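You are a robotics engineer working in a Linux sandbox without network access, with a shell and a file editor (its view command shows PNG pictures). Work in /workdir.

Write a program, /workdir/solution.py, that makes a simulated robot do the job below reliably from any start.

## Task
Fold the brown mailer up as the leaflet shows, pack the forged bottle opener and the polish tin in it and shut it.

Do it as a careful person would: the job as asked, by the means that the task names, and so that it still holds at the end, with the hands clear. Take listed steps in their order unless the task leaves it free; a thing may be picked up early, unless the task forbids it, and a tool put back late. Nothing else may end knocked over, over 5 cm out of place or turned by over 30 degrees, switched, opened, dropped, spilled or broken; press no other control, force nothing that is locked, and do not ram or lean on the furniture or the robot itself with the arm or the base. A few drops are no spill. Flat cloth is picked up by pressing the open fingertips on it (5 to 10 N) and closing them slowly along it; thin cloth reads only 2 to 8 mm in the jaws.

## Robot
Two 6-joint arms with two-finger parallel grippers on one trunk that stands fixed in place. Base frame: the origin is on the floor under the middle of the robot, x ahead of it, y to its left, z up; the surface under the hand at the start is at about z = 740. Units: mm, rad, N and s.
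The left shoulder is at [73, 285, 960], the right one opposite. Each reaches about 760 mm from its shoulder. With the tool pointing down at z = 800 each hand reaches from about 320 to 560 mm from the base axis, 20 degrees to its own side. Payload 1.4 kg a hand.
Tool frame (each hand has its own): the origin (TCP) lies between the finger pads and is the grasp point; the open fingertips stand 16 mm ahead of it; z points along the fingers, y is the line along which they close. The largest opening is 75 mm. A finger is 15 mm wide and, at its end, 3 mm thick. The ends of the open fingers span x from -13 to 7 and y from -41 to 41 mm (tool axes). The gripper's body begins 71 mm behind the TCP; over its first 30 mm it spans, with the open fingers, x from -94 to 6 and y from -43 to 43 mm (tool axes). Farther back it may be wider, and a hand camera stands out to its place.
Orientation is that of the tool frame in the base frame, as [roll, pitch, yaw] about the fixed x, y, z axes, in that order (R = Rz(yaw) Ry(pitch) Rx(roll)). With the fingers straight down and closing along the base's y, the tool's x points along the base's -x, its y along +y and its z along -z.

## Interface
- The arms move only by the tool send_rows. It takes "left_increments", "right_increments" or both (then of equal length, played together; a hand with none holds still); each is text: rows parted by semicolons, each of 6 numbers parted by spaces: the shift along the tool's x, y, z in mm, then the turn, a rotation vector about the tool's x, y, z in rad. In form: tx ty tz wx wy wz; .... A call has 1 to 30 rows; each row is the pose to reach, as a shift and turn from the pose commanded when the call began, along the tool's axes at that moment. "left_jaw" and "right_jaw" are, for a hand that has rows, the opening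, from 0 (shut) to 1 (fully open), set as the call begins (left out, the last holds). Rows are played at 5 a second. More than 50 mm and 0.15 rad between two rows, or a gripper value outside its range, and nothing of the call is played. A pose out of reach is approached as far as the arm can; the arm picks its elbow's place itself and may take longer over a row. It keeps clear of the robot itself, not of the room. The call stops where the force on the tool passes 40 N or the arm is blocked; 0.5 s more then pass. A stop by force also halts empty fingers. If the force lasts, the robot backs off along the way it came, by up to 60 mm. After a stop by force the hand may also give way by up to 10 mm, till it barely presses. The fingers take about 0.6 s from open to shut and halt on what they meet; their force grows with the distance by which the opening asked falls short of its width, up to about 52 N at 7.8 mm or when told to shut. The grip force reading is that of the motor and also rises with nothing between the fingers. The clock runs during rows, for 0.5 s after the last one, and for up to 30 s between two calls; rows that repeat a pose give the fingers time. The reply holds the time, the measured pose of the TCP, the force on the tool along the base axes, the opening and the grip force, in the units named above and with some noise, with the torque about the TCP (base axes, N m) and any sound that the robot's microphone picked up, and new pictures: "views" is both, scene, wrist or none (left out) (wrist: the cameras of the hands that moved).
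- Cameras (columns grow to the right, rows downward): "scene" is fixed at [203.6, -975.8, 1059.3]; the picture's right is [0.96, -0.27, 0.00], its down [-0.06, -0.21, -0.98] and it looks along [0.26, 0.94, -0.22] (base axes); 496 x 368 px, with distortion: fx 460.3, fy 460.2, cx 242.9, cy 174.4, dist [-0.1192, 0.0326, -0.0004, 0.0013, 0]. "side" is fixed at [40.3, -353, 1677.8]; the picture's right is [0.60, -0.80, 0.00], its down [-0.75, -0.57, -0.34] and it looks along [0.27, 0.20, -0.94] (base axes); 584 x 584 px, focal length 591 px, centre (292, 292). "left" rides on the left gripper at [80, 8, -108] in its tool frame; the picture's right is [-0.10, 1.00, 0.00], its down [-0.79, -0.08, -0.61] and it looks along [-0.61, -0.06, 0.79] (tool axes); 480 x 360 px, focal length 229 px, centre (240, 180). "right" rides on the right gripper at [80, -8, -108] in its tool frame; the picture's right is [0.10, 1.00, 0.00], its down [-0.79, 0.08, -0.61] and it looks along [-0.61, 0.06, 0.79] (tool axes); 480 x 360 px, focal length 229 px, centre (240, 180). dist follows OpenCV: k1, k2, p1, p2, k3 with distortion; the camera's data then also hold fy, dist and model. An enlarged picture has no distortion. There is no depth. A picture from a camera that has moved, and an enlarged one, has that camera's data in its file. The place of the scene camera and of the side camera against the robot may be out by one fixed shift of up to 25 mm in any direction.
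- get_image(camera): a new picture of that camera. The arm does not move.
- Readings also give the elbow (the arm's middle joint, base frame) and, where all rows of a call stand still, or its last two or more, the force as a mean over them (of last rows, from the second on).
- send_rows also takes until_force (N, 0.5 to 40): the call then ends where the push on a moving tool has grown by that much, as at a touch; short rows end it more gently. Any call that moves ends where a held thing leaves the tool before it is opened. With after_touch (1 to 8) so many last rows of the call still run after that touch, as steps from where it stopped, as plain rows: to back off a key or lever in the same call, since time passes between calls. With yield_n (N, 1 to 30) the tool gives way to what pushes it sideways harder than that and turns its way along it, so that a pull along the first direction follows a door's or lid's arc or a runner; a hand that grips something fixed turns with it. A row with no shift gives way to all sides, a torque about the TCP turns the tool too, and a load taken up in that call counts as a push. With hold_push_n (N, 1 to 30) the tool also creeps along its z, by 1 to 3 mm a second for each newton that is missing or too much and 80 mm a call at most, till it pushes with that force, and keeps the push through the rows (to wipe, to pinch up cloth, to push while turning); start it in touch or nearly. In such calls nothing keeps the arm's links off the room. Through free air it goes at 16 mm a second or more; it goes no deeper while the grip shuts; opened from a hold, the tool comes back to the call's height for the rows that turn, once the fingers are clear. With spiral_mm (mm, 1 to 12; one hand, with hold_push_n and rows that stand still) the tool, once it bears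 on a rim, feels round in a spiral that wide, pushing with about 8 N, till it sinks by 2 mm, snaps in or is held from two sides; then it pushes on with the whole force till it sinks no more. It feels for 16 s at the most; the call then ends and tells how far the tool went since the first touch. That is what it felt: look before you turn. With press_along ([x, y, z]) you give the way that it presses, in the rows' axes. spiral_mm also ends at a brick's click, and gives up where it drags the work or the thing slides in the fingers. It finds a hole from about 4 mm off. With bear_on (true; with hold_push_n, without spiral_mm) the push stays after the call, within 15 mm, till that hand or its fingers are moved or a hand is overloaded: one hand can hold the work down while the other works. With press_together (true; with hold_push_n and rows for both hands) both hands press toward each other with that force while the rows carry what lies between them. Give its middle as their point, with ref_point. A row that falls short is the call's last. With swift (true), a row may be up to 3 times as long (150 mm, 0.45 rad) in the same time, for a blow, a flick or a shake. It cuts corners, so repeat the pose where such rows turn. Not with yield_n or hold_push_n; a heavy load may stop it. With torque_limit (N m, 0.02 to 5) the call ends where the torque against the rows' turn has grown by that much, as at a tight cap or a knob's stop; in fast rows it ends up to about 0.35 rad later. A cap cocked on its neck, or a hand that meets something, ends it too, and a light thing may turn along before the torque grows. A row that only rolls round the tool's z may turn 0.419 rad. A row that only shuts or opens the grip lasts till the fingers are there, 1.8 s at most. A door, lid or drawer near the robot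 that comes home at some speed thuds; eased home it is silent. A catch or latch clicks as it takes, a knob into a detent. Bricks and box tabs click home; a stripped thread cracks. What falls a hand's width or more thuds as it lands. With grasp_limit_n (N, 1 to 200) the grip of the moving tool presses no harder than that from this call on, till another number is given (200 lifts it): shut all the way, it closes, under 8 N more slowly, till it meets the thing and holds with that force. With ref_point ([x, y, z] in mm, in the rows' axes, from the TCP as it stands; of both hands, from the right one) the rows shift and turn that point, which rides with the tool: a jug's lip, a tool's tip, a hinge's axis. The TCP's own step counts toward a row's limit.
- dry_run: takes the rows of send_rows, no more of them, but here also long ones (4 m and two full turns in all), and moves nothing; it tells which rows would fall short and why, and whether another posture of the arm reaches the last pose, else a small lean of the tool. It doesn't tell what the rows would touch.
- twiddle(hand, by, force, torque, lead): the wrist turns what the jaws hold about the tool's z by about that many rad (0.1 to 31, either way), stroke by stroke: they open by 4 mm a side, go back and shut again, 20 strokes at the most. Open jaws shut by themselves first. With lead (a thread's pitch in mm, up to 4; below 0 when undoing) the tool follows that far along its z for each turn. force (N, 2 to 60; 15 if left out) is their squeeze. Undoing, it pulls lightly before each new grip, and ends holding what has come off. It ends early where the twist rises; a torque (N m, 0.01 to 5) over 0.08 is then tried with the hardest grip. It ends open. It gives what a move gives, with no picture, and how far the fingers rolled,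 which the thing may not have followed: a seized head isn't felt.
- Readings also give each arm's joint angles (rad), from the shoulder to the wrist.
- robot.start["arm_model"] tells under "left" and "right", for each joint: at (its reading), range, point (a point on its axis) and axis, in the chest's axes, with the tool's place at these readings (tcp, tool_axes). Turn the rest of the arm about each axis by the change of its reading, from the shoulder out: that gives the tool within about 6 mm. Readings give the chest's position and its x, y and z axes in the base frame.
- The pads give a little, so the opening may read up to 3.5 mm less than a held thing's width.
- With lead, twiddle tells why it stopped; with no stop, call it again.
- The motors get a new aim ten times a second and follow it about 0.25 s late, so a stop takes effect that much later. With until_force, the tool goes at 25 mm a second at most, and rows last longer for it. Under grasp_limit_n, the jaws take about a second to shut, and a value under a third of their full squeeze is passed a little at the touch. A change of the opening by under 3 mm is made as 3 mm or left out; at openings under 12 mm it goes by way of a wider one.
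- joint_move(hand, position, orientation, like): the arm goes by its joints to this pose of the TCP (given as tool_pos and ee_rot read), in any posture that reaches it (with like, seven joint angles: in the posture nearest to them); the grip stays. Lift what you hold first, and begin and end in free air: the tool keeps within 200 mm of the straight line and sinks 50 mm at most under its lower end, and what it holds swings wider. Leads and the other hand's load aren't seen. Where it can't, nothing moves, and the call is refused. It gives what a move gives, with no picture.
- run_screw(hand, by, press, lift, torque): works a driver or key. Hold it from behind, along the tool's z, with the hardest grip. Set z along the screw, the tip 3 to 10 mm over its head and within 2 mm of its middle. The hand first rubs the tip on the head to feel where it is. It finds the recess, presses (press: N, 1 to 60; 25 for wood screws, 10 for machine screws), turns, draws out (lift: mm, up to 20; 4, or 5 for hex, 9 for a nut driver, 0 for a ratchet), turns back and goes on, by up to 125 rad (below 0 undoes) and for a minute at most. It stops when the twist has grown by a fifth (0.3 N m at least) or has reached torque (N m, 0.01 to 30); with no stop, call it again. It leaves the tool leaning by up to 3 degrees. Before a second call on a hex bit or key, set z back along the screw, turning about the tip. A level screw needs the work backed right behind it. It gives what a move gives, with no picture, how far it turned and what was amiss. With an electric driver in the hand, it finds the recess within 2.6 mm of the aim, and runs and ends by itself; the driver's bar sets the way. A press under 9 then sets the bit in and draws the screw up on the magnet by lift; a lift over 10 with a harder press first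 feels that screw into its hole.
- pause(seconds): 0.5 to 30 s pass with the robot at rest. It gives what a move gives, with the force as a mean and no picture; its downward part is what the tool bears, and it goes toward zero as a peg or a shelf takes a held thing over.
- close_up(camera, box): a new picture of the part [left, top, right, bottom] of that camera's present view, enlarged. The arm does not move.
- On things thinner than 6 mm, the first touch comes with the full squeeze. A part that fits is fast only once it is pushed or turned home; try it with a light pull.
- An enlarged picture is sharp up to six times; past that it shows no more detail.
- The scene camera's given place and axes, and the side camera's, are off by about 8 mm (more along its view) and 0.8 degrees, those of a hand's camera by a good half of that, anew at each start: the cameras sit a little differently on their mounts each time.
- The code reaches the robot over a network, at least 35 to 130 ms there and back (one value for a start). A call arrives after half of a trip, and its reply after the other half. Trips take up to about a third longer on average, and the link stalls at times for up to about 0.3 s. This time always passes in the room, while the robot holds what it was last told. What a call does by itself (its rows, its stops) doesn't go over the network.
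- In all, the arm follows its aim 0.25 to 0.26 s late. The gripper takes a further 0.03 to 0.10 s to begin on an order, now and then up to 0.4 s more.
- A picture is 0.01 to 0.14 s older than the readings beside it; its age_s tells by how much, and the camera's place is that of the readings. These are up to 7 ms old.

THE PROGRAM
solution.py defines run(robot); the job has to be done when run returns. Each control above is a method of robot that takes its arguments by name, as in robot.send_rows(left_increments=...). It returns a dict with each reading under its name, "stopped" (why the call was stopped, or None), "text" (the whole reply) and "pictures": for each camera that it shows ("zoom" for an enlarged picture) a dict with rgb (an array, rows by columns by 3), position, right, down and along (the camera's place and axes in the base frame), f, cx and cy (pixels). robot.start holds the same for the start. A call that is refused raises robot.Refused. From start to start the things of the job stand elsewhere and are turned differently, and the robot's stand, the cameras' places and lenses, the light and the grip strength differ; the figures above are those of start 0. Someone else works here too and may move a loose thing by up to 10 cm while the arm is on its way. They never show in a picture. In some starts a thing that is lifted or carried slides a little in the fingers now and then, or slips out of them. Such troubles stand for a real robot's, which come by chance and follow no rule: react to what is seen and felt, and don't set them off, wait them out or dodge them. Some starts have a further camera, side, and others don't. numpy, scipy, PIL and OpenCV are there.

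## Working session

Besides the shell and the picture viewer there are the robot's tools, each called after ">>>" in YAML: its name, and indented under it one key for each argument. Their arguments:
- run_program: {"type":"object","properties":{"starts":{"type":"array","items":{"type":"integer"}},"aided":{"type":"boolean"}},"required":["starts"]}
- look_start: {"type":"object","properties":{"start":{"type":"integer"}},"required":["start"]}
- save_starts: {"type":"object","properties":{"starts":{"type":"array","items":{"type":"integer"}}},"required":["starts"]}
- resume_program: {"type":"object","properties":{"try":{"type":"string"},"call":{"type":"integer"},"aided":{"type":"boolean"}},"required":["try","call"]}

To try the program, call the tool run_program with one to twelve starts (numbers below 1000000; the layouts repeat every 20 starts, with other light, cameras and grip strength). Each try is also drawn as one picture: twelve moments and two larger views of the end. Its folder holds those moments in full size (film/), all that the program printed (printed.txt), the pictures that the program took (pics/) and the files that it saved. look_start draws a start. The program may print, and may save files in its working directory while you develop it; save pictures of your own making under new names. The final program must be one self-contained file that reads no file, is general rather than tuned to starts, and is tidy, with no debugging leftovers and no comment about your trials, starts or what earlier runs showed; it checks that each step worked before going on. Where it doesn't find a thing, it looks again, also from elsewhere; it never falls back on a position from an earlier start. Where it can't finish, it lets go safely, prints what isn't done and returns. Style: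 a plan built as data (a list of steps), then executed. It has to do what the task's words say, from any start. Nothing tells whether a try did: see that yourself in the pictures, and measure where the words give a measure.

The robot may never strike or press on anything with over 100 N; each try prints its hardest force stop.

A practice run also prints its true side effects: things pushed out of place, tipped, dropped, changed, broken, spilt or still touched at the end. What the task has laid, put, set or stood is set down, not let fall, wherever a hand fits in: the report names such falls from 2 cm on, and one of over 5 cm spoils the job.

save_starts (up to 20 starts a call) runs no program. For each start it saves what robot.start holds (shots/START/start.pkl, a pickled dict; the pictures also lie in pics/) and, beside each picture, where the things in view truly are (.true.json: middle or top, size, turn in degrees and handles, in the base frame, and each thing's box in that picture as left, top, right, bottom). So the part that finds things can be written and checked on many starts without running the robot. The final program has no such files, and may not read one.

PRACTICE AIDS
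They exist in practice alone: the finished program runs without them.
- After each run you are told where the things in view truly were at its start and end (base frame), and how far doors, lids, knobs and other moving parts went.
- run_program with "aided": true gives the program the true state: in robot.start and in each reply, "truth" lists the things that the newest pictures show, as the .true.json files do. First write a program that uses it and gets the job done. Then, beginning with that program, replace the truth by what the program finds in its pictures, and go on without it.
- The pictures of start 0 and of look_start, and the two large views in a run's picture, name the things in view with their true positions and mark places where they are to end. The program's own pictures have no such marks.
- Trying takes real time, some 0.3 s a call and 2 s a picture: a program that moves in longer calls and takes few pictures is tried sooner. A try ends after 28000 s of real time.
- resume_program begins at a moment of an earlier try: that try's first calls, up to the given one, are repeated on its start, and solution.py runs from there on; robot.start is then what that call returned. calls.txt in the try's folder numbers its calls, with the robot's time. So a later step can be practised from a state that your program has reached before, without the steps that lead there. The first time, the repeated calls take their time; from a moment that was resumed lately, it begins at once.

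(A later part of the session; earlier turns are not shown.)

View /workdir/w/o.png

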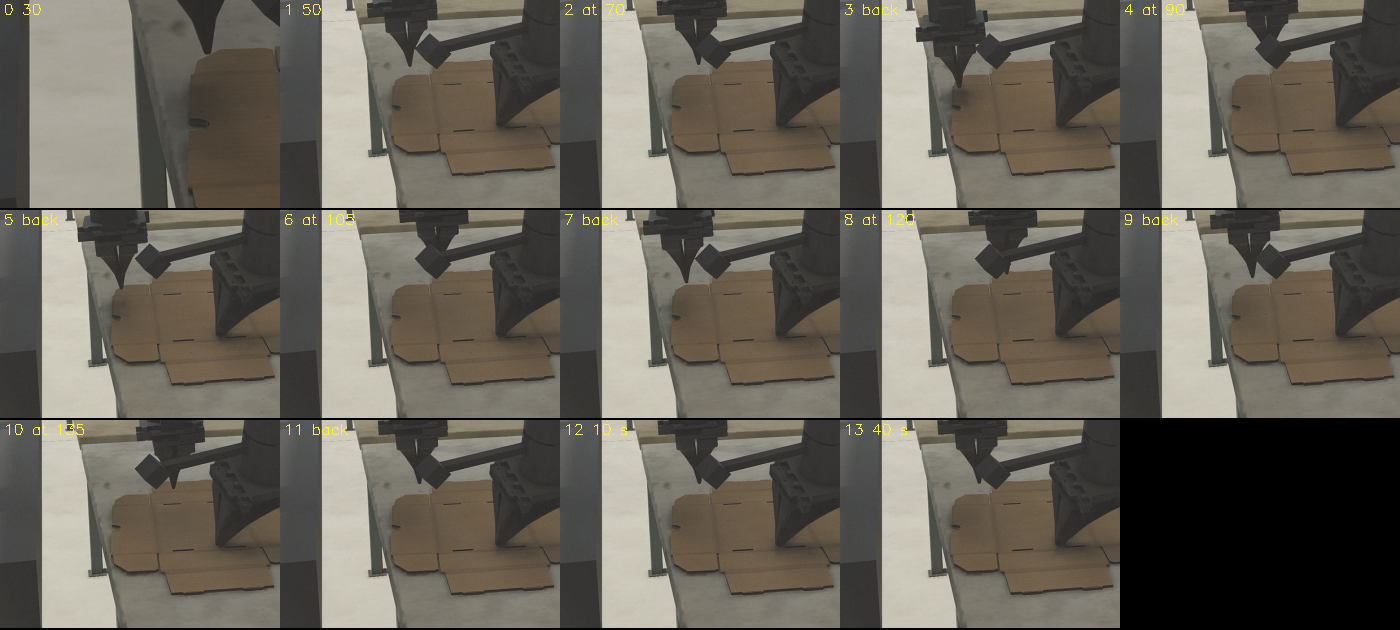

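```bash
cd /workdir && ls -la . src dev runs | head -100 && cat src/a_geo.py src/b_blank.py
```

```text
.:
total 72
drwxr-xr-x  9 agent agent  4096 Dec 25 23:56 .
drwxr-xr-x 22 root  root   4096 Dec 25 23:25 ..
drwxr-xr-x  2 agent agent  4096 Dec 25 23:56 dev
-rwxr-xr-x  1 agent agent   142 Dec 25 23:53 mk.sh
drwxr-xr-x  2 agent agent  4096 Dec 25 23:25 pics
drwxr-xr-x 15 agent agent  4096 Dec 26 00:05 runs
-rw-r--r--  1 agent agent  1195 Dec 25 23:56 sheet.py
drwxr-xr-x 22 agent agent  4096 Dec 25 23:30 shots
-rw-r--r--  1 agent agent 28143 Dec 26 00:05 solution.py
drwxr-xr-x  2 agent agent  4096 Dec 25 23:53 src
drwxr-xr-x  3 agent agent  4096 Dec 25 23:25 start0
drwxr-xr-x  2 agent agent  4096 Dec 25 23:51 w

dev:
total 44
drwxr-xr-x 2 agent agent 4096 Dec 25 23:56 .
drwxr-xr-x 9 agent agent 4096 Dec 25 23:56 ..
-rw-r--r-- 1 agent agent 4386 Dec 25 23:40 base0.py
-rw-r--r-- 1 agent agent 2425 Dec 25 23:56 devtools.py
-rw-r--r-- 1 agent agent  894 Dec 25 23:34 e1.py
-rw-r--r-- 1 agent agent  269 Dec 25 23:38 e2.py
-rw-r--r-- 1 agent agent  962 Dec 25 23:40 e3.py
-rw-r--r-- 1 agent agent  604 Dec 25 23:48 e4.py
-rw-r--r-- 1 agent agent 1915 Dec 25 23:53 e5.py
-rw-r--r-- 1 agent agent 1739 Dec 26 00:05 x1.py

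runs:
total 60
drwxr-xr-x 15 agent agent 4096 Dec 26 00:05 .
drwxr-xr-x  9 agent agent 4096 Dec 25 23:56 ..
drwxr-xr-x  4 agent agent 4096 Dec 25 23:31 002_start8
drwxr-xr-x  4 agent agent 4096 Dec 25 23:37 003_start3
drwxr-xr-x  4 agent agent 4096 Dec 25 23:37 003_start4
drwxr-xr-x  4 agent agent 4096 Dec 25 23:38 004_start1
drwxr-xr-x  4 agent agent 4096 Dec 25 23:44 005_start1
drwxr-xr-x  4 agent agent 4096 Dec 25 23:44 005_start7
drwxr-xr-x  4 agent agent 4096 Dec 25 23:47 006_start1
drwxr-xr-x  4 agent agent 4096 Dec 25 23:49 007_start1
drwxr-xr-x  4 agent agent 4096 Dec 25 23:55 008_start4
drwxr-xr-x  4 agent agent 4096 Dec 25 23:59 009_start4
drwxr-xr-x  4 agent agent 4096 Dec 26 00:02 010_start4
drwxr-xr-x  4 agent agent 4096 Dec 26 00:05 011_start4
drwxr-xr-x  4 agent agent 4096 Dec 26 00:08 012_start4

src:
total 40
drwxr-xr-x 2 agent agent 4096 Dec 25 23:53 .
drwxr-xr-x 9 agent agent 4096 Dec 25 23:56 ..
-rw-r--r-- 1 agent agent 4583 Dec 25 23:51 a_geo.py
-rw-r--r-- 1 agent agent 4504 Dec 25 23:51 b_blank.py
-rw-r--r-- 1 agent agent 7038 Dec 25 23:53 c_vision.py
-rw-r--r-- 1 agent agent 7854 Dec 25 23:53 d_rig.py
import re

import cv2
import numpy as np
from scipy.optimize import least_squares
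from scipy.spatial.transform import Rotation

TABLE_Z = 740.0
HANDS = ('left', 'right')
SIDE = {'left': 1, 'right': -1}
OTHER = {'left': 'right', 'right': 'left'}


class Failed(Exception):
    """A step that could not be done."""


# ---------------------------------------------------------------- poses

def rod(axis, angle):
    """Rotation matrix about a unit axis."""
    x, y, z = axis
    k = np.array([[0, -z, y], [z, 0, -x], [-y, x, 0]], float)
    return np.eye(3) + np.sin(angle) * k + (1 - np.cos(angle)) * k @ k


def rotv(v):
    angle = np.linalg.norm(v)
    return rod(np.asarray(v) / angle, angle) if angle > 1e-12 else np.eye(3)


def logr(R):
    v = np.array([R[2, 1] - R[1, 2], R[0, 2] - R[2, 0], R[1, 0] - R[0, 1]]) / 2
    s, c = np.linalg.norm(v), (np.trace(R) - 1) / 2
    if c < -0.99:
        return Rotation.from_matrix(R).as_rotvec()
    return v * (np.arctan2(s, c) / s) if s > 1e-12 else v


def rx(deg):
    return rod((1, 0, 0), np.radians(deg))


def ry(deg):
    return rod((0, 1, 0), np.radians(deg))


def rz(deg):
    return rod((0, 0, 1), np.radians(deg))


def pose(R=np.eye(3), p=(0, 0, 0)):
    T = np.eye(4)
    T[:3, :3], T[:3, 3] = R, p
    return T


def shift(x=0.0, y=0.0, z=0.0):
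    return pose(p=(x, y, z))


def inv(T):
    return pose(T[:3, :3].T, -T[:3, :3].T @ T[:3, 3])


def apply(T, points):
    return np.asarray(points, float) @ T[:3, :3].T + T[:3, 3]


def nudge(x):
    """Small motion: three shifts in mm, three turns in mm at a lever of 200 mm."""
    return pose(rotv(np.asarray(x[3:]) / 200), x[:3])


def twist(T):
    """Inverse of nudge."""
    return np.r_[T[:3, 3], 200 * logr(T[:3, :3])]


def between(A, B, s):
    return pose(A[:3, :3] @ rotv(s * logr(A[:3, :3].T @ B[:3, :3])), A[:3, 3] * (1 - s) + B[:3, 3] * s)


def on_table(x, y, yaw):
    return pose(rz(yaw), (x, y, TABLE_Z))


def place_of(T):
    """Inverse of on_table."""
    return np.array([T[0, 3], T[1, 3], np.degrees(np.arctan2(T[1, 0], T[0, 0]))])


def wrap(deg, period=360):
    return (deg + period / 2) % period - period / 2


DOWN = np.diag([-1.0, 1.0, -1.0])


# ---------------------------------------------------------------- arm kinematics

JOINT_POINTS = np.array([[60, 0, 0], [80, 0, 0], [80, 0, 264], [325, 0, 324], [399, 0, 324], [399, 0, 324]], float)
JOINT_ZERO = np.array([0, 0, np.pi / 2, 0, np.pi / 2, 0])
JOINT_LOW = np.array([-2.583, -1.536, 0.035, -1.536, 0.035, -2.059])
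JOINT_HIGH = np.array([3.019, 2.059, 3.054, 1.536, 3.107, 2.059])
JOINT_AXES = {h: np.array([[0, 0, -s], [0, 1, 0], [0, 1, 0], [0, 1, 0], [0, 0, s], [-s, 0, 0]], float)
              for h, s in SIDE.items()}
TOOL_ZERO = pose(ry(90), (565.3, 0, 280))
LINK_MASSES = [(1, (80, 0, 132), 1.3), (2, (200, 0, 310), 1.0), (3, (375, 0, 340), 0.45),
               (4, (410, 0, 324), 0.4), (5, (470, 0, 310), 0.75)]


def chain(hand, q):
    """Link frames, joint axes and joint points of an arm."""
    R, p = np.eye(3), np.array([0, 300.0 * SIDE[hand], 960])
    frames, axes, points = [], [], []
    for axis, point, angle in zip(JOINT_AXES[hand], JOINT_POINTS, q - JOINT_ZERO):
        axes.append(R @ axis)
        points.append(R @ point + p)
        R = R @ rod(axis, angle)
        p = points[-1] - R @ point
        frames.append(pose(R, p))
    return frames, np.array(axes), np.array(points)


def fk(hand, q):
    return chain(hand, q)[0][-1] @ TOOL_ZERO


def ik(hand, T, q=(0.3, 0.7, 1.3, 1.0, 1.57, 0.0), limited=True):
    """Joint angles near q for a tool pose, and how far they fall short of it."""
    q = np.array(q, float)
    for _ in range(40):
        frames, axes, points = chain(hand, q)
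        M = frames[-1] @ TOOL_ZERO
        e = np.r_[T[:3, 3] - M[:3, 3], 200 * logr(T[:3, :3] @ M[:3, :3].T)]
        if np.abs(e).max() < 0.02:
            break
        J = np.vstack([np.cross(axes, M[:3, 3] - points).T, 200 * axes.T])
        step = np.linalg.solve(J.T @ J + 25 * np.eye(6), J.T @ e)
        q = q + step * min(1, 0.5 / np.abs(step).max())
        if limited:
            q = np.clip(q, JOINT_LOW, JOINT_HIGH)
    return q, np.linalg.norm(e)


def joint_room(q):
    return np.minimum(q - JOINT_LOW, JOINT_HIGH - q).min()


def gravity_torques(hand, q):
    frames, axes, points = chain(hand, q)
    torque = np.zeros(6)
    for j, centre, mass in LINK_MASSES:
        arm = apply(frames[j], centre) - points[:j + 1]
        torque[:j + 1] += 0.00981 * mass * (arm[:, 0] * axes[:j + 1, 1] - arm[:, 1] * axes[:j + 1, 0])
    return torque


# ---------------------------------------------------------------- the mailer
# Its frame lies on the table under the middle of the floor panel: u to the right, v toward the lid, w up.

CARD = 3.0
FLOOR_U, FLOOR_V, WALL_H = 98.2, 56.4, 53.0
EAR_U, RIM_U, INNER_U, SIDE_END = 94.8, 151.2, 158.0, 208.5
LID_V, TUCK_V, TUCK_END, WING_U = 109.4, 219.0, 265.2, 87.0
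SLOTS = [(u * 91.6, v * 29.5) for u in (-1, 1) for v in (-1, 1)]


def mirrored(half):
    return half + [(-u, v) for u, v in reversed(half)]


def build_panels():
    """name: (parent, point on the hinge, hinge axis, outline when flat)."""
    ear = [(EAR_U, 59.6), (143.7, 59.8), (147.3, 63.5), (147.3, 90.3), (122, 105), (EAR_U, 106.8)]
    wing = [(WING_U, 111.5), (94.3, 113.4), (99, 116), (107, 122.3), (116, 133.2), (124.7, 147.8),
            (130.6, 157.6), (130.6, 196), (WING_U, 212)]
    inner = [(INNER_U, -53), (SIDE_END, -50.4), (SIDE_END, -41), (211, -39), (211, -21), (SIDE_END, -19)]
    inner += [(u, -v) for u, v in reversed(inner)]
    front = [(0, -98.2), (4, -99), (7.5, -101), (10, -104.3), (11.5, -109), (EAR_U, -109), (EAR_U, -FLOOR_V)]
    tuck = [(82, TUCK_V), (82, 244), (80.3, 251.4), (76, 258.3), (68.7, 263.2), (60.4, TUCK_END)]
    panels = {
        'floor': (None, (0, 0), (1, 0), mirrored([(FLOOR_U, -FLOOR_V), (FLOOR_U, FLOOR_V)])),
        'front': ('floor', (0, -FLOOR_V), (-1, 0), mirrored(front)[:-1]),
        'back': ('floor', (0, FLOOR_V), (1, 0), mirrored([(EAR_U, FLOOR_V), (EAR_U, LID_V)])),
        'lid': ('back', (0, LID_V), (1, 0), mirrored([(WING_U, LID_V), (WING_U, TUCK_V)])),
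        'tuck': ('lid', (0, TUCK_V), (1, 0), mirrored(tuck))}
    for hand in HANDS:
        s = -SIDE[hand]
        for name, parent, u0, outline in (
                ('front ear', 'front', EAR_U, [(u, -v) for u, v in ear]),
                ('back ear', 'back', EAR_U, ear),
                ('wing', 'lid', WING_U, wing),
                ('outer', 'floor', FLOOR_U, [(FLOOR_U, -57.7), (RIM_U, -57.7), (RIM_U, 57.7), (FLOOR_U, 57.7)]),
                ('rim', hand + ' outer', RIM_U, [(RIM_U, -53.3), (INNER_U, -53), (INNER_U, 53), (RIM_U, 53.3)]),
                ('inner', hand + ' rim', INNER_U, inner)):
            panels[hand + ' ' + name] = (parent, (s * u0, 0), (0, -s), [(s * u, v) for u, v in outline])
    return panels


PANELS = build_panels()


def panel_frames(angles):
    """For each panel, the motion from its flat place to where these fold angles put it."""
    frames = {}
    for name, (parent, point, axis, _) in PANELS.items():
        R, p = rod((*axis, 0), np.radians(angles.get(name, 0.0))), np.array([*point, CARD / 2])
        frames[name] = (frames[parent] if parent else np.eye(4)) @ pose(R, p - R @ p)
    return frames


def inside(outline, u, v):
    """Which of the points lie within the outline."""
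    hit = np.zeros(np.shape(u), bool)
    for (u0, v0), (u1, v1) in zip(outline, outline[1:] + outline[:1]):
        if v0 != v1:
            hit ^= ((v0 > v) != (v1 > v)) & (u < u0 + (v - v0) * (u1 - u0) / (v1 - v0))
    return hit


def on_blank(u, v):
    return np.any([inside(panel[3], u, v) for panel in PANELS.values()], axis=0)


def edge_samples(outline, step):
    """Points along an outline, with their outward normals."""
    corners = np.array(outline, float)
    ends = np.roll(corners, -1, axis=0)
    turn = np.sign(np.sum(corners[:, 0] * ends[:, 1] - corners[:, 1] * ends[:, 0]))
    points, normals = [], []
    for a, b in zip(corners, ends):
        length = np.linalg.norm(b - a)
        if length > 4.5:
            t, n = (b - a) / length, max(1, int((length - 3) / step))
            points += [a + t * (1.5 + (i + 0.5) / n * (length - 3)) for i in range(n)]
            normals += [turn * np.array([t[1], -t[0]])] * n
    return np.array(points), np.array(normals)


def slot_outline(u, v):
    return [(u - 2.4, v - 11.6), (u + 2.4, v - 11.6), (u + 2.4, v + 11.6), (u - 2.4, v + 11.6)]


def flat_edges():
    """Where the flat blank borders on the table."""
    points, normals = (np.vstack(a) for a in zip(*(edge_samples(p[3], 4) for p in PANELS.values())))
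    free = ~on_blank(*(points + 2 * normals).T) & ~on_blank(*(points + 6 * normals).T)
    points, normals = [points[free]], [normals[free]]
    for slot in SLOTS:
        p, n = edge_samples(slot_outline(*slot), 4)
        points.append(p)
        normals.append(-n)
    return (np.pad(np.vstack(a), ((0, 0), (0, 1))) for a in (points, normals))


FLAT_POINTS, FLAT_NORMALS = flat_edges()
```

```bash
cd /workdir && cat src/c_vision.py src/d_rig.py
```

```text
# ---------------------------------------------------------------- pictures

def camera_pose(picture):
    return pose(np.array([picture['right'], picture['down'], picture['along']]).T, picture['position'])


def sample(image, xy):
    """Image values at these pixels; NaN outside."""
    flat = xy.reshape(-1, xy.shape[-2], 2).astype(np.float32)
    values = cv2.remap(image, flat, None, cv2.INTER_LINEAR, borderMode=cv2.BORDER_CONSTANT, borderValue=np.nan)
    return values.reshape(xy.shape[:-1])


class View:
    """A hand camera's picture, with the arm's joint angles when it was taken."""

    def __init__(self, hand, q, width, picture):
        self.hand, self.q = hand, q
        self.f, self.centre = picture['f'], np.array([picture['cx'], picture['cy']]) - 0.5
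        rgb = cv2.GaussianBlur(picture['rgb'].astype(np.float32), (0, 0), 0.8)
        total = rgb.sum(-1) + 30
        own = self.hand_mask(camera_mount(hand), width, total.shape)
        self.brown, self.green, self.light = (np.where(own, np.nan, a).astype(np.float32) for a in (
            (rgb[..., 0] - rgb[..., 2]) / total, (2 * rgb[..., 1] - rgb[..., 0] - rgb[..., 2]) / total, total / 3))

    def hand_mask(self, mount, width, shape):
        """The pixels that the gripper itself may cover."""
        mask = np.zeros(shape, np.uint8)
        for part in gripper_parts(width)[:5]:
            hull = cv2.convexHull(self.project(mount, part)[0].round().astype(np.int32))
            cv2.fillConvexPoly(mask, hull, 1)
        return cv2.dilate(mask, cv2.getStructuringElement(cv2.MORPH_ELLIPSE, (31, 31))) > 0

    def project(self, camera, points):
        d = (points - camera[:3, 3]) @ camera[:3, :3]
        return self.f * d[..., :2] / np.maximum(d[..., 2:], 1) + self.centre, d[..., 2]

    def flatten(self, image, camera, points):
        """What the picture shows at these points of the room."""
        xy, depth = self.project(camera, points)
        return np.where(depth > 20, sample(image, np.clip(xy, -9, 9999)), np.nan)


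def camera_mount(hand):
    s = SIDE[hand]
    axes = np.array([[-0.0974 * s, 0.9952, 0], [-0.787, -0.077 * s, -0.6122], [-0.6093, -0.0596 * s, 0.7907]])
    return pose(Rotation.from_matrix(axes.T).as_matrix(), (80, 8 * s, -108))


def gripper_parts(width):
    """Corner points of the gripper's convex parts in the tool frame: fingers, body, motor, camera."""
    def slab(x0, x1, y0, y1, z):
        return [(x, y, z) for x in (x0, x1) for y in (y0, y1)]
    w = width / 2
    parts = []
    for s in (1, -1):
        tip, waist = slab(-7, 6.5, s * w, s * (w + 2.5), 16), slab(-28, 7, s * w, s * (w + 7.5), -7)
        parts += [tip + waist, waist + slab(-62, 7, s * w, s * (w + 27), -42) + slab(-75, 7, s * w, s * (w + 27), -62)]
    parts.append(slab(-94, 7, -46, 46, -58) + slab(-94, 7, -46, 46, -80))
    parts.append(slab(-92, -14, -31, 31, -80) + slab(-76, -14, -31, 31, -200))
    parts.append(slab(70, 102, -22, 22, -100) + slab(70, 102, -22, 22, -134))
    return [np.array(part, float) for part in parts]


def table_grid(step):
    x, y = np.meshgrid(np.arange(60, 820, step), np.arange(-600, 600, step), indexing='ij')
    return np.stack([x, y, np.full(x.shape, TABLE_Z)], -1)


def table_tint(brown):
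    """Brownness of the bare table and of the card, from values that hold both."""
    values = brown[np.isfinite(brown)]
    table = np.percentile(values, 25)
    card = values[values > table + 0.06]
    return table, np.median(card) if len(card) > 50 else table + 0.1


def search_blank(view, camera):
    """Rough place of the flat blank by its shape, and how well that fits."""
    step = 6
    grid = table_grid(step)
    brown = view.flatten(view.brown, camera, grid)
    if np.isfinite(brown).sum() < 1000:
        return None, 0.0
    table, card = table_tint(brown)
    vote = np.nan_to_num(np.clip((brown - (table + card) / 2) / (card - table) * 4, -1, 1)).astype(np.float32)
    vote = cv2.copyMakeBorder(vote, 50, 50, 50, 50, cv2.BORDER_CONSTANT, value=0)
    x, y = np.meshgrid(*[np.arange(-50, 51) * step] * 2, indexing='ij')
    shape = on_blank(x, y).astype(np.float32)
    shape = 1.8 * shape - 0.8 * cv2.dilate(shape, cv2.getStructuringElement(cv2.MORPH_ELLIPSE, (13, 13)))
    best = (0.0, None)
    for yaw in range(-180, 180, 4):
        turned = cv2.warpAffine(shape, cv2.getRotationMatrix2D((50, 50), yaw, 1), (101, 101))
        _, score, _, (col, row) = cv2.minMaxLoc(cv2.matchTemplate(vote, turned, cv2.TM_CCORR))
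        if score > best[0]:
            best = (score, on_table(*grid[row, col, :2], yaw))
    return best[1], best[0] / np.abs(shape).sum()


def find_edges(view, camera, points, normals, reach):
    """For outline points of card against the table, the nearest such edge in the picture."""
    xy, depth = view.project(camera, points)
    along = view.project(camera, points + np.cross((0, 0, 1), normals))[0] - xy
    across = along[:, ::-1] * (1, -1) / (np.linalg.norm(along, axis=1)[:, None] + 1e-9)
    across *= np.sign(((view.project(camera, points + normals)[0] - xy) * across).sum(1))[:, None]
    offsets = np.arange(-reach - 3, reach + 3.01, 0.5)
    lines = np.clip(xy[:, None] + offsets[None, :, None] * across[:, None], -9, 9999)
    brown = sample(view.brown, lines)
    drop = brown[:, :-6] - brown[:, 6:]
    seen = (depth > 30) & np.isfinite(drop[:, len(offsets) // 2 - 3])
    drop, offsets, rows = np.nan_to_num(drop), offsets[3:-3], np.arange(len(xy))
    k = (drop * (1 - 0.3 * np.abs(offsets) / reach)).argmax(1)
    found = seen & (drop[rows, k] > 0.035) & (k > 2) & (k < len(offsets) - 3)
    k = np.clip(k, 3, len(offsets) - 4)
    weights = np.stack([np.maximum(drop[rows, k + j] - 0.6 * drop[rows, k], 0) for j in range(-3, 4)], 1)
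    offset = offsets[k] + weights @ (np.arange(-3, 4) * 0.5) / (weights.sum(1) + 1e-9)
    return seen, found, xy + offset[:, None] * across, across


def fit_camera(view, camera, reach):
    """Pose of the camera in the flat blank's frame and the root of its information, or None."""
    x = np.zeros(6)
    for span, scale in ((30, 8), (30, 6), (20, 4), (10, 2), (6, 1), (4, 0.5), (3, 0.5)):
        if span > reach:
            continue
        now = camera @ nudge(x)
        points = FLAT_POINTS.copy()
        points[:, 2] = np.where(((now[:3, 3] - points) * FLAT_NORMALS).sum(1) > 0, 0.8, CARD)
        seen, found, xy, across = find_edges(view, now, points, FLAT_NORMALS, span)
        if found.sum() < 40:
            return None
        points, xy, across = points[found], xy[found], across[found]
        fit = least_squares(lambda x: np.r_[((view.project(camera @ nudge(x), points)[0] - xy) * across).sum(1),
                                            x * scale / 30], x, loss='cauchy', f_scale=scale, max_nfev=15)
        x = fit.x
    good = (np.abs(fit.fun[:-6]) < 0.8).sum()
    if good < max(50, 0.7 * seen.sum()):
        return None
    spread = np.linalg.inv(fit.jac.T @ fit.jac) + 0.3 ** 2 * np.eye(6)
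    return camera @ nudge(x), np.linalg.cholesky(np.linalg.inv(spread)).T


# ---------------------------------------------------------------- the robot

class Arm:
    """One arm: what it reads, what it was told, and how the true arm differs from its readings."""

    SAG = np.array([0, 0.03, 0.13, 0.4, 0.6, 0.6])
    # Expected sizes: camera mount (6), joint offsets in degrees (6), further sag in degrees per N m (6), foot (6).
    SPREAD = np.array([5, 5, 5, 1.5, 1.5, 1.5, 1, 1, 1, 4, 2, 2, 0.01, 0.03, 0.05, 0.12, 0.3, 0.5, 12, 12, 8, 3, 3, 0.1])

    def __init__(self, hand):
        self.hand = hand
        self.errors = np.zeros(24)
        self.q = self.read = self.told = self.width = self.force = None

    def update(self, reply):
        h = self.hand
        self.read = pose(Rotation.from_euler('xyz', reply[h + '_ee_rot']).as_matrix(), reply[h + '_tool_pos'])
        self.q = np.delete(reply[h + '_joint angles'], 2)
        self.width = reply[h + '_width']
        self.force = np.array(reply.get(h + '_mean force', reply[h + '_contact_force']))

    def bend(self, torques, errors):
        return np.radians(errors[6:12] + (self.SAG + errors[12:18]) * torques)

    def foot(self, errors):
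        at = shift(60, 300 * SIDE[self.hand], 920)
        return at @ nudge(errors[18:]) @ inv(at)

    def tool(self, q=None, errors=None, torques=None):
        """True pose of the tool at these readings."""
        q = self.q if q is None else q
        errors = self.errors if errors is None else errors
        torques = gravity_torques(self.hand, q) if torques is None else torques
        return self.foot(errors) @ fk(self.hand, q + self.bend(torques, errors))

    def camera(self, q=None, errors=None, torques=None):
        errors = self.errors if errors is None else errors
        return self.tool(q, errors, torques) @ camera_mount(self.hand) @ nudge(errors[:6])

    def joints_for(self, T, near=None):
        """The readings at which the tool truly is at T, or None."""
        near = self.q if near is None else near
        true, short = ik(self.hand, inv(self.foot(self.errors)) @ T, near, limited=False)
        q = true - self.bend(gravity_torques(self.hand, true), self.errors)
        return q if short < 0.3 and joint_room(q) > 0.015 else None


class Rig:
    """Moves the two arms by true poses and takes pictures."""

    def __init__(self, robot):
        self.robot = robot
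        self.arms = {hand: Arm(hand) for hand in HANDS}
        self.take(robot.start)
        for arm in self.arms.values():
            arm.told = arm.read

    def take(self, reply):
        self.reply = reply
        for arm in self.arms.values():
            arm.update(reply)
        return reply

    def views(self):
        """The hand cameras' pictures of the last reply."""
        pictures = self.reply.get('pictures') or {}
        return [View(h, self.arms[h].q, self.arms[h].width, pictures[h]) for h in HANDS if h in pictures]

    def look(self, hand):
        self.take(self.robot.get_image(camera=hand))
        return self.views()[0]

    def told_joints(self, hand):
        return ik(hand, self.arms[hand].told, self.arms[hand].q)[0]

    def line(self, hand, poses, step=25.0, turn=6.0):
        """Joint rows that take the tool through these true poses on straight lines."""
        arm = self.arms[hand]
        q = self.told_joints(hand)
        rows, last = [], arm.tool(q)
        for T in poses:
            move = inv(last) @ T
            n = int(max(np.linalg.norm(move[:3, 3]) / step, np.degrees(np.linalg.norm(logr(move[:3, :3]))) / turn) + 0.99)
            for i in range(max(n, 1)):
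                q = arm.joints_for(between(last, T, (i + 1) / max(n, 1)), q)
                if q is None:
                    raise Failed(f'the {hand} hand does not reach {T[:3, 3].round()}')
                rows.append(q)
            last = T
        return rows

    def swing(self, hand, goals, start=None):
        """Joint rows that take the arm through these postures."""
        rows, last = [], self.told_joints(hand) if start is None else start
        for q in goals:
            fine = [fk(hand, last + (q - last) * s) for s in np.linspace(0, 1, 9)]
            moves = [inv(a) @ b for a, b in zip(fine, fine[1:])]
            n = int(8 * max(max(np.linalg.norm(m[:3, 3]) / 36, np.linalg.norm(logr(m[:3, :3])) / 0.12) for m in moves)) + 1
            rows += [last + (q - last) * (i + 1) / n for i in range(n)]
            last = q
        return rows

    def play(self, rows, jaws=None, rest=1, look=False, **options):
        """Plays joint rows for one hand or both; tells whether they ran to their end."""
        n = max(map(len, rows.values())) + rest
        poses = {h: [fk(h, r[min(i, len(r) - 1)]) for i in range(n)] for h, r in rows.items()}
        for first in range(0, n, 30):
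            call = dict(options)
            for hand, path in poses.items():
                arm, part = self.arms[hand], path[first:first + 30]
                steps = [inv(arm.told) @ T for T in part]
                call[hand + '_increments'] = '; '.join(
                    '%.3f %.3f %.3f %.5f %.5f %.5f' % (*T[:3, 3], *logr(T[:3, :3])) for T in steps)
                if jaws and hand in jaws and first == 0:
                    call[hand + '_jaw'] = min(1.0, jaws[hand] / 75)
                arm.told = part[-1]
            if look and first + 30 >= n:
                call['views'] = 'wrist'
            reply = self.take(self.robot.send_rows(**call))
            if reply['stopped'] or 'out of reach' in reply['text']:
                for hand in poses:
                    self.arms[hand].told = self.arms[hand].read
                return False
        return True

    def move(self, hand, *poses, step=25.0, turn=6.0, jaw=None, **options):
        return self.play({hand: self.line(hand, poses, step, turn)}, None if jaw is None else {hand: jaw}, **options)


class Calibration:
    """Finds each arm's errors from its camera's views of the flat blank."""

    def __init__(self, arms):
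        self.arms = arms
        self.places = []
        self.sightings = []

    def add(self, view, camera, weight):
        self.sightings.append((view.hand, view.q, gravity_torques(view.hand, view.q), len(self.places) - 1,
                               inv(camera), weight))

    def misfits(self, hand, errors, places):
        arm, blanks = self.arms[hand], [inv(on_table(*p)) for p in places]
        return [weight @ twist(seen @ blanks[k] @ arm.camera(q, errors, torques))
                for h, q, torques, k, seen, weight in self.sightings if h == hand]

    def solve(self):
        """Gauss-Newton steps on both arms' errors and the blank's places; views that fit badly count less."""
        for _ in range(4):
            x = np.r_[self.arms['left'].errors, self.arms['right'].errors, np.ravel(self.places)]
            spread = np.r_[Arm.SPREAD, Arm.SPREAD, np.full(len(x) - 48, 1e3)]
            A, b = [np.diag(1 / spread)], [np.r_[-x[:48] / spread[:48], np.zeros(len(x) - 48)]]
            for i, hand in enumerate(HANDS):
                def misfit(y):
                    return np.ravel(self.misfits(hand, y[24 * i:24 * i + 24], y[48:].reshape(-1, 3)))
                r = misfit(x)
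                J = np.zeros((len(r), len(x)))
                for k in [*range(24 * i, 24 * i + 24), *range(48, len(x))]:
                    J[:, k] = (misfit(x + 0.01 * np.eye(len(x))[k]) - r) / 0.01
                size = np.linalg.norm(r.reshape(-1, 6), axis=1)
                trust = np.repeat(1 / np.sqrt(1 + (size / max(6, 2 * np.median(np.r_[size, 0]))) ** 2), 6)
                A.append(J * trust[:, None])
                b.append(-r * trust)
            x += np.linalg.lstsq(np.vstack(A), np.concatenate(b), rcond=None)[0]
            self.arms['left'].errors, self.arms['right'].errors = x[:24], x[24:48]
            self.places = list(x[48:].reshape(-1, 3))
```

```bash
cd /workdir && cat dev/devtools.py dev/e5.py dev/x1.py mk.sh sheet.py
```

```text
import pickle, os, time
np.set_printoptions(suppress=True,precision=1,linewidth=170)
class Spy:
    def __init__(s,robot): s._r=robot; s.start=robot.start; s.Refused=robot.Refused; s.log=[('start',{},robot.start,'')]; s.n=0; s.tag=''
    def __getattr__(s,name):
        f=getattr(s._r,name)
        def g(**k):
            s.n+=1
            r=f(**k); s.log.append((name,k,r,s.tag))
            if r.get('stopped') or 'out of reach' in r['text']: say('  !!',s.n,r.get('stopped'),[x for x in r['text'].split('\n') if 'reach' in x])
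            for x in r['text'].split('\n'):
                if 'sound' in x or 'click' in x or 'thud' in x or 'heard' in x: say('  ~~',s.n,x)
            return r
        return g
    def save(s): pickle.dump(s.log,open('log.pkl','wb'))
def say(*a):
    with open('say.txt','a') as f: print(*a,file=f)
def truths(r): return {t['name'].replace('brown mailer ',''):t for t in r.get('truth') or []}
def truth_line(r):
    T=truths(r); m=T.get('brown mailer')
    return (str(m['centre'])+' yaw %g tilt %g | '%(m['yaw'],m['tilt']) if m else '')+', '.join('%s %.0f'%(k.replace('left ','L').replace('right ','R').replace(' wall',''),t['now']) for k,t in sorted(T.items()) if 'now' in t and abs(t['now'])>.9)
def zoom(spy,cams,cam,pt,size):
    p=cams[cam]; d=np.array(pt,float)-p['position']; z=d@p['along']
    x=p['f']*(d@p['right'])/z+p['cx'];y=p['f']*(d@p['down'])/z+p['cy'];w=p['f']*size/z/2
    H,W=p['rgb'].shape[:2]
    return spy.close_up(camera=cam,box=[int(max(0,x-w)),int(max(0,y-w*H/W)),int(min(W,x+w)),int(min(H,y+w*H/W))])
def resume(spy,path):
    rig=Rig(spy); n,arms,places,sight,cams=pickle.load(open(path,'rb'))[:5]
    for h,a in rig.arms.items(): a.errors=arms[h]['errors']; a.told=arms[h]['told']
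    spy.n=n; cal=Calibration(rig.arms); cal.places=places; cal.sightings=sight
    return rig,cal,cams
def checkpoint(spy,rig,cal,cams,name):
    pickle.dump((spy.n,{h:vars(a) for h,a in rig.arms.items()},cal.places,cal.sightings,cams),open(name+'.pkl','wb')); say('checkpoint',name,spy.n)
def unit(v): return np.array(v,float)/np.linalg.norm(v)
def aim(z,x):
    z=unit(z); x=unit(np.array(x,float)-z*(z@np.array(x,float))); return np.array([x,np.cross(z,x),z]).T
def tip(B,R,p): return B@pose(R,np.array(p,float)-16*R[:,2])
def sind(a): return np.sin(np.radians(a))
def cosd(a): return np.cos(np.radians(a))
def where(rig,B,h): return apply(inv(B)@rig.arms[h].tool(),(0,0,16))
def calibrate(rig):
    cal=Calibration(rig.arms)
    def go(poses):
        rig.play({h:rig.swing(h,[rig.arms[h].joints_for(T)]) for h,T in poses.items()},rest=2,look=True)
        return rig.views()
    def mirror(x,y,z,yaw,pitch,roll,y0=0):
        return {h:pose(rz(-s*yaw)@ry(-pitch)@rx(-s*roll)@DOWN,(x,y0+s*y,z)) for h,s in SIDE.items()}
    views=go(mirror(300,170,1020,25,5,0))+go(mirror(380,230,980,80,0,0))
    found=[]
    for v in views:
        C=rig.arms[v.hand].camera(v.q); B,score=search_blank(v,C)
        f=fit_camera(v,inv(B)@C,30) if B is not None else None
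        say(v.hand,place_of(B),round(score,2),f is not None)
        if f: found.append((score,v,B,f))
    found.sort(key=lambda a:-a[0])
    cal.places.append(place_of(found[0][2]))
    for score,v,B,f in found:
        if abs(wrap(place_of(B)[2]-cal.places[0][2]))<20: cal.add(v,*f)
    cal.solve()
    mid=apply(on_table(*cal.places[0]),(0,40,0)); x0=np.clip(mid[0],300,450); y0=mid[1]*.7
    for x,y,z,yaw,pitch,roll in [(0,150,130,60,0,0),(40,130,110,110,10,-10),(0,140,100,20,-5,30),(-40,150,110,-30,10,20),(20,130,120,70,30,-25),(20,140,120,0,25,0),(-20,130,90,90,-20,20),(0,130,90,45,0,0)]:
        P=mirror(x0+x,y,740+z,yaw,pitch,roll,y0); P={h:T for h,T in P.items() if rig.arms[h].joints_for(T) is not None}
        if not P: continue
        for v in go(P):
            B=on_table(*cal.places[0]); C=inv(B)@rig.arms[v.hand].camera(v.q)
            f=fit_camera(v,C,20)
            if f: cal.add(v,*f)
            say(v.hand,twist(inv(C)@f[0]) if f else None)
        cal.solve()
    say(cal.places,'\n',rig.arms['left'].errors,'\n',rig.arms['right'].errors)
    return cal
def run(robot):
    spy=Spy(robot)
    try:
        rig=Rig(spy); cal=calibrate(rig)
        pickle.dump((spy.n,{h:vars(a) for h,a in rig.arms.items()},cal.places,cal.sightings,robot.start['pictures']),open('state.pkl','wb'))
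    finally: spy.save()
def run(robot):
    spy=Spy(robot)
    try:
        rig,cal,cams=resume(spy,'/workdir/runs/008_start4/state.pkl'); B=on_table(*cal.places[0])
        def snap(tag,pt=(0,-50,20),size=330,cam='scene'):
            spy.tag=tag; r=zoom(spy,cams,cam,apply(B,pt),size); say(tag,truth_line(r))
        def st(h,tag=''): say(tag,h,where(rig,B,h),rig.arms[h].force)
        RH=aim((-sind(25),0,-cosd(25)),(.3,-1,0))
        RW=aim((0,sind(3),-cosd(3)),(-1,0,0))
        rig.play({'right':rig.swing('right',[rig.arms['right'].joints_for(tip(B,RH,(80,15,40)))]),'left':rig.swing('left',[rig.arms['left'].joints_for(tip(B,RW,(-70,-115,60)))])},jaws={'left':0,'right':0})
        rig.move('right',tip(B,RH,(80,15,10)),tip(B,RH,(80,15,-5)),step=10,rest=3); st('right')
        rig.move('left',tip(B,RW,(-70,-115,10)),tip(B,RW,(-70,-115,-1)),step=8,rest=3); st('left')
        rig.move('left',tip(B,RW,(-70,-100,-1)),step=3,rest=3); st('left')
        arc=lambda a,r,dz=0,dv=0:tip(B,RW,(-70,-56.4-r*cosd(a)+dv,1.5+r*sind(a)-dz))
        for a in (10,20,30):
            rig.move('left',arc(a,52.6,2,8),step=2,rest=3); st('left',a)
        snap('30',(-60,-109,10),150)
        rig.move('left',*[arc(a,52.6,3,8) for a in (35,40,45,50)],step=2,rest=3); st('left',50); snap('50')
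        last=50
        for top in (70,90,105,120,135):
            rig.move('left',*[arc(a,42) for a in range(last,top+1,5)],step=5,rest=3); st('left',top); snap('at %d'%top)
            last=max(top-65,10)
            rig.move('left',*[arc(a,42) for a in range(top,last-1,-5)],step=5,rest=3); st('left',last); snap('back')
        spy.pause(seconds=10); snap('10 s')
        spy.pause(seconds=30); snap('40 s')
        checkpoint(spy,rig,cal,cams,'s')
    finally: spy.save()
#!/bin/bash
cd /workdir; cat src/[a-d]_*.py dev/devtools.py "$@" > solution.py; python3 -c "import ast;ast.parse(open('solution.py').read())"
import sys,pickle,glob,cv2,numpy as np
def sheet(run,cols=4,sel=None,w=470,cams=None):
    d=sorted(glob.glob('/workdir/runs/%s*'%run))[-1]; L=pickle.load(open(d+'/log.pkl','rb')); ims=[]
    for i,(n,k,r,tag) in enumerate(L):
        if i==0: continue
        for c,p in (r.get('pictures') or {}).items():
            if cams and c not in cams: continue
            im=p['rgb'][:,:,::-1].astype('f4'); im=np.clip(im*125/im.mean()*.85,0,255).astype('u1'); s=w/im.shape[1]; im=cv2.resize(im,None,fx=s,fy=s,interpolation=cv2.INTER_AREA)
            H=int(w*.75); o=np.zeros((H,w,3),'u1'); a=max(0,(im.shape[0]-H)//2); im=im[a:a+H]; o[:im.shape[0],:im.shape[1]]=im[:,:w]
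            cv2.putText(o,'%d %s'%(len(ims),tag),(3,14),0,.5,(0,255,255),1); ims.append(o)
    print(d,len(ims))
    if sel: ims=[ims[i] for i in sel if -len(ims)<=i<len(ims)]
    while len(ims)%cols: ims.append(ims[0]*0)
    cv2.imwrite('/workdir/w/o.png',np.vstack([np.hstack(ims[i:i+cols]) for i in range(0,len(ims),cols)]))
if __name__=='__main__':
    a=sys.argv; sheet(a[1],int(a[2]) if len(a)>2 else 4,list(eval(a[3])) if len(a)>3 and a[3] else None,int(a[4]) if len(a)>4 else 400,a[5].split(',') if len(a)>5 else None)
```

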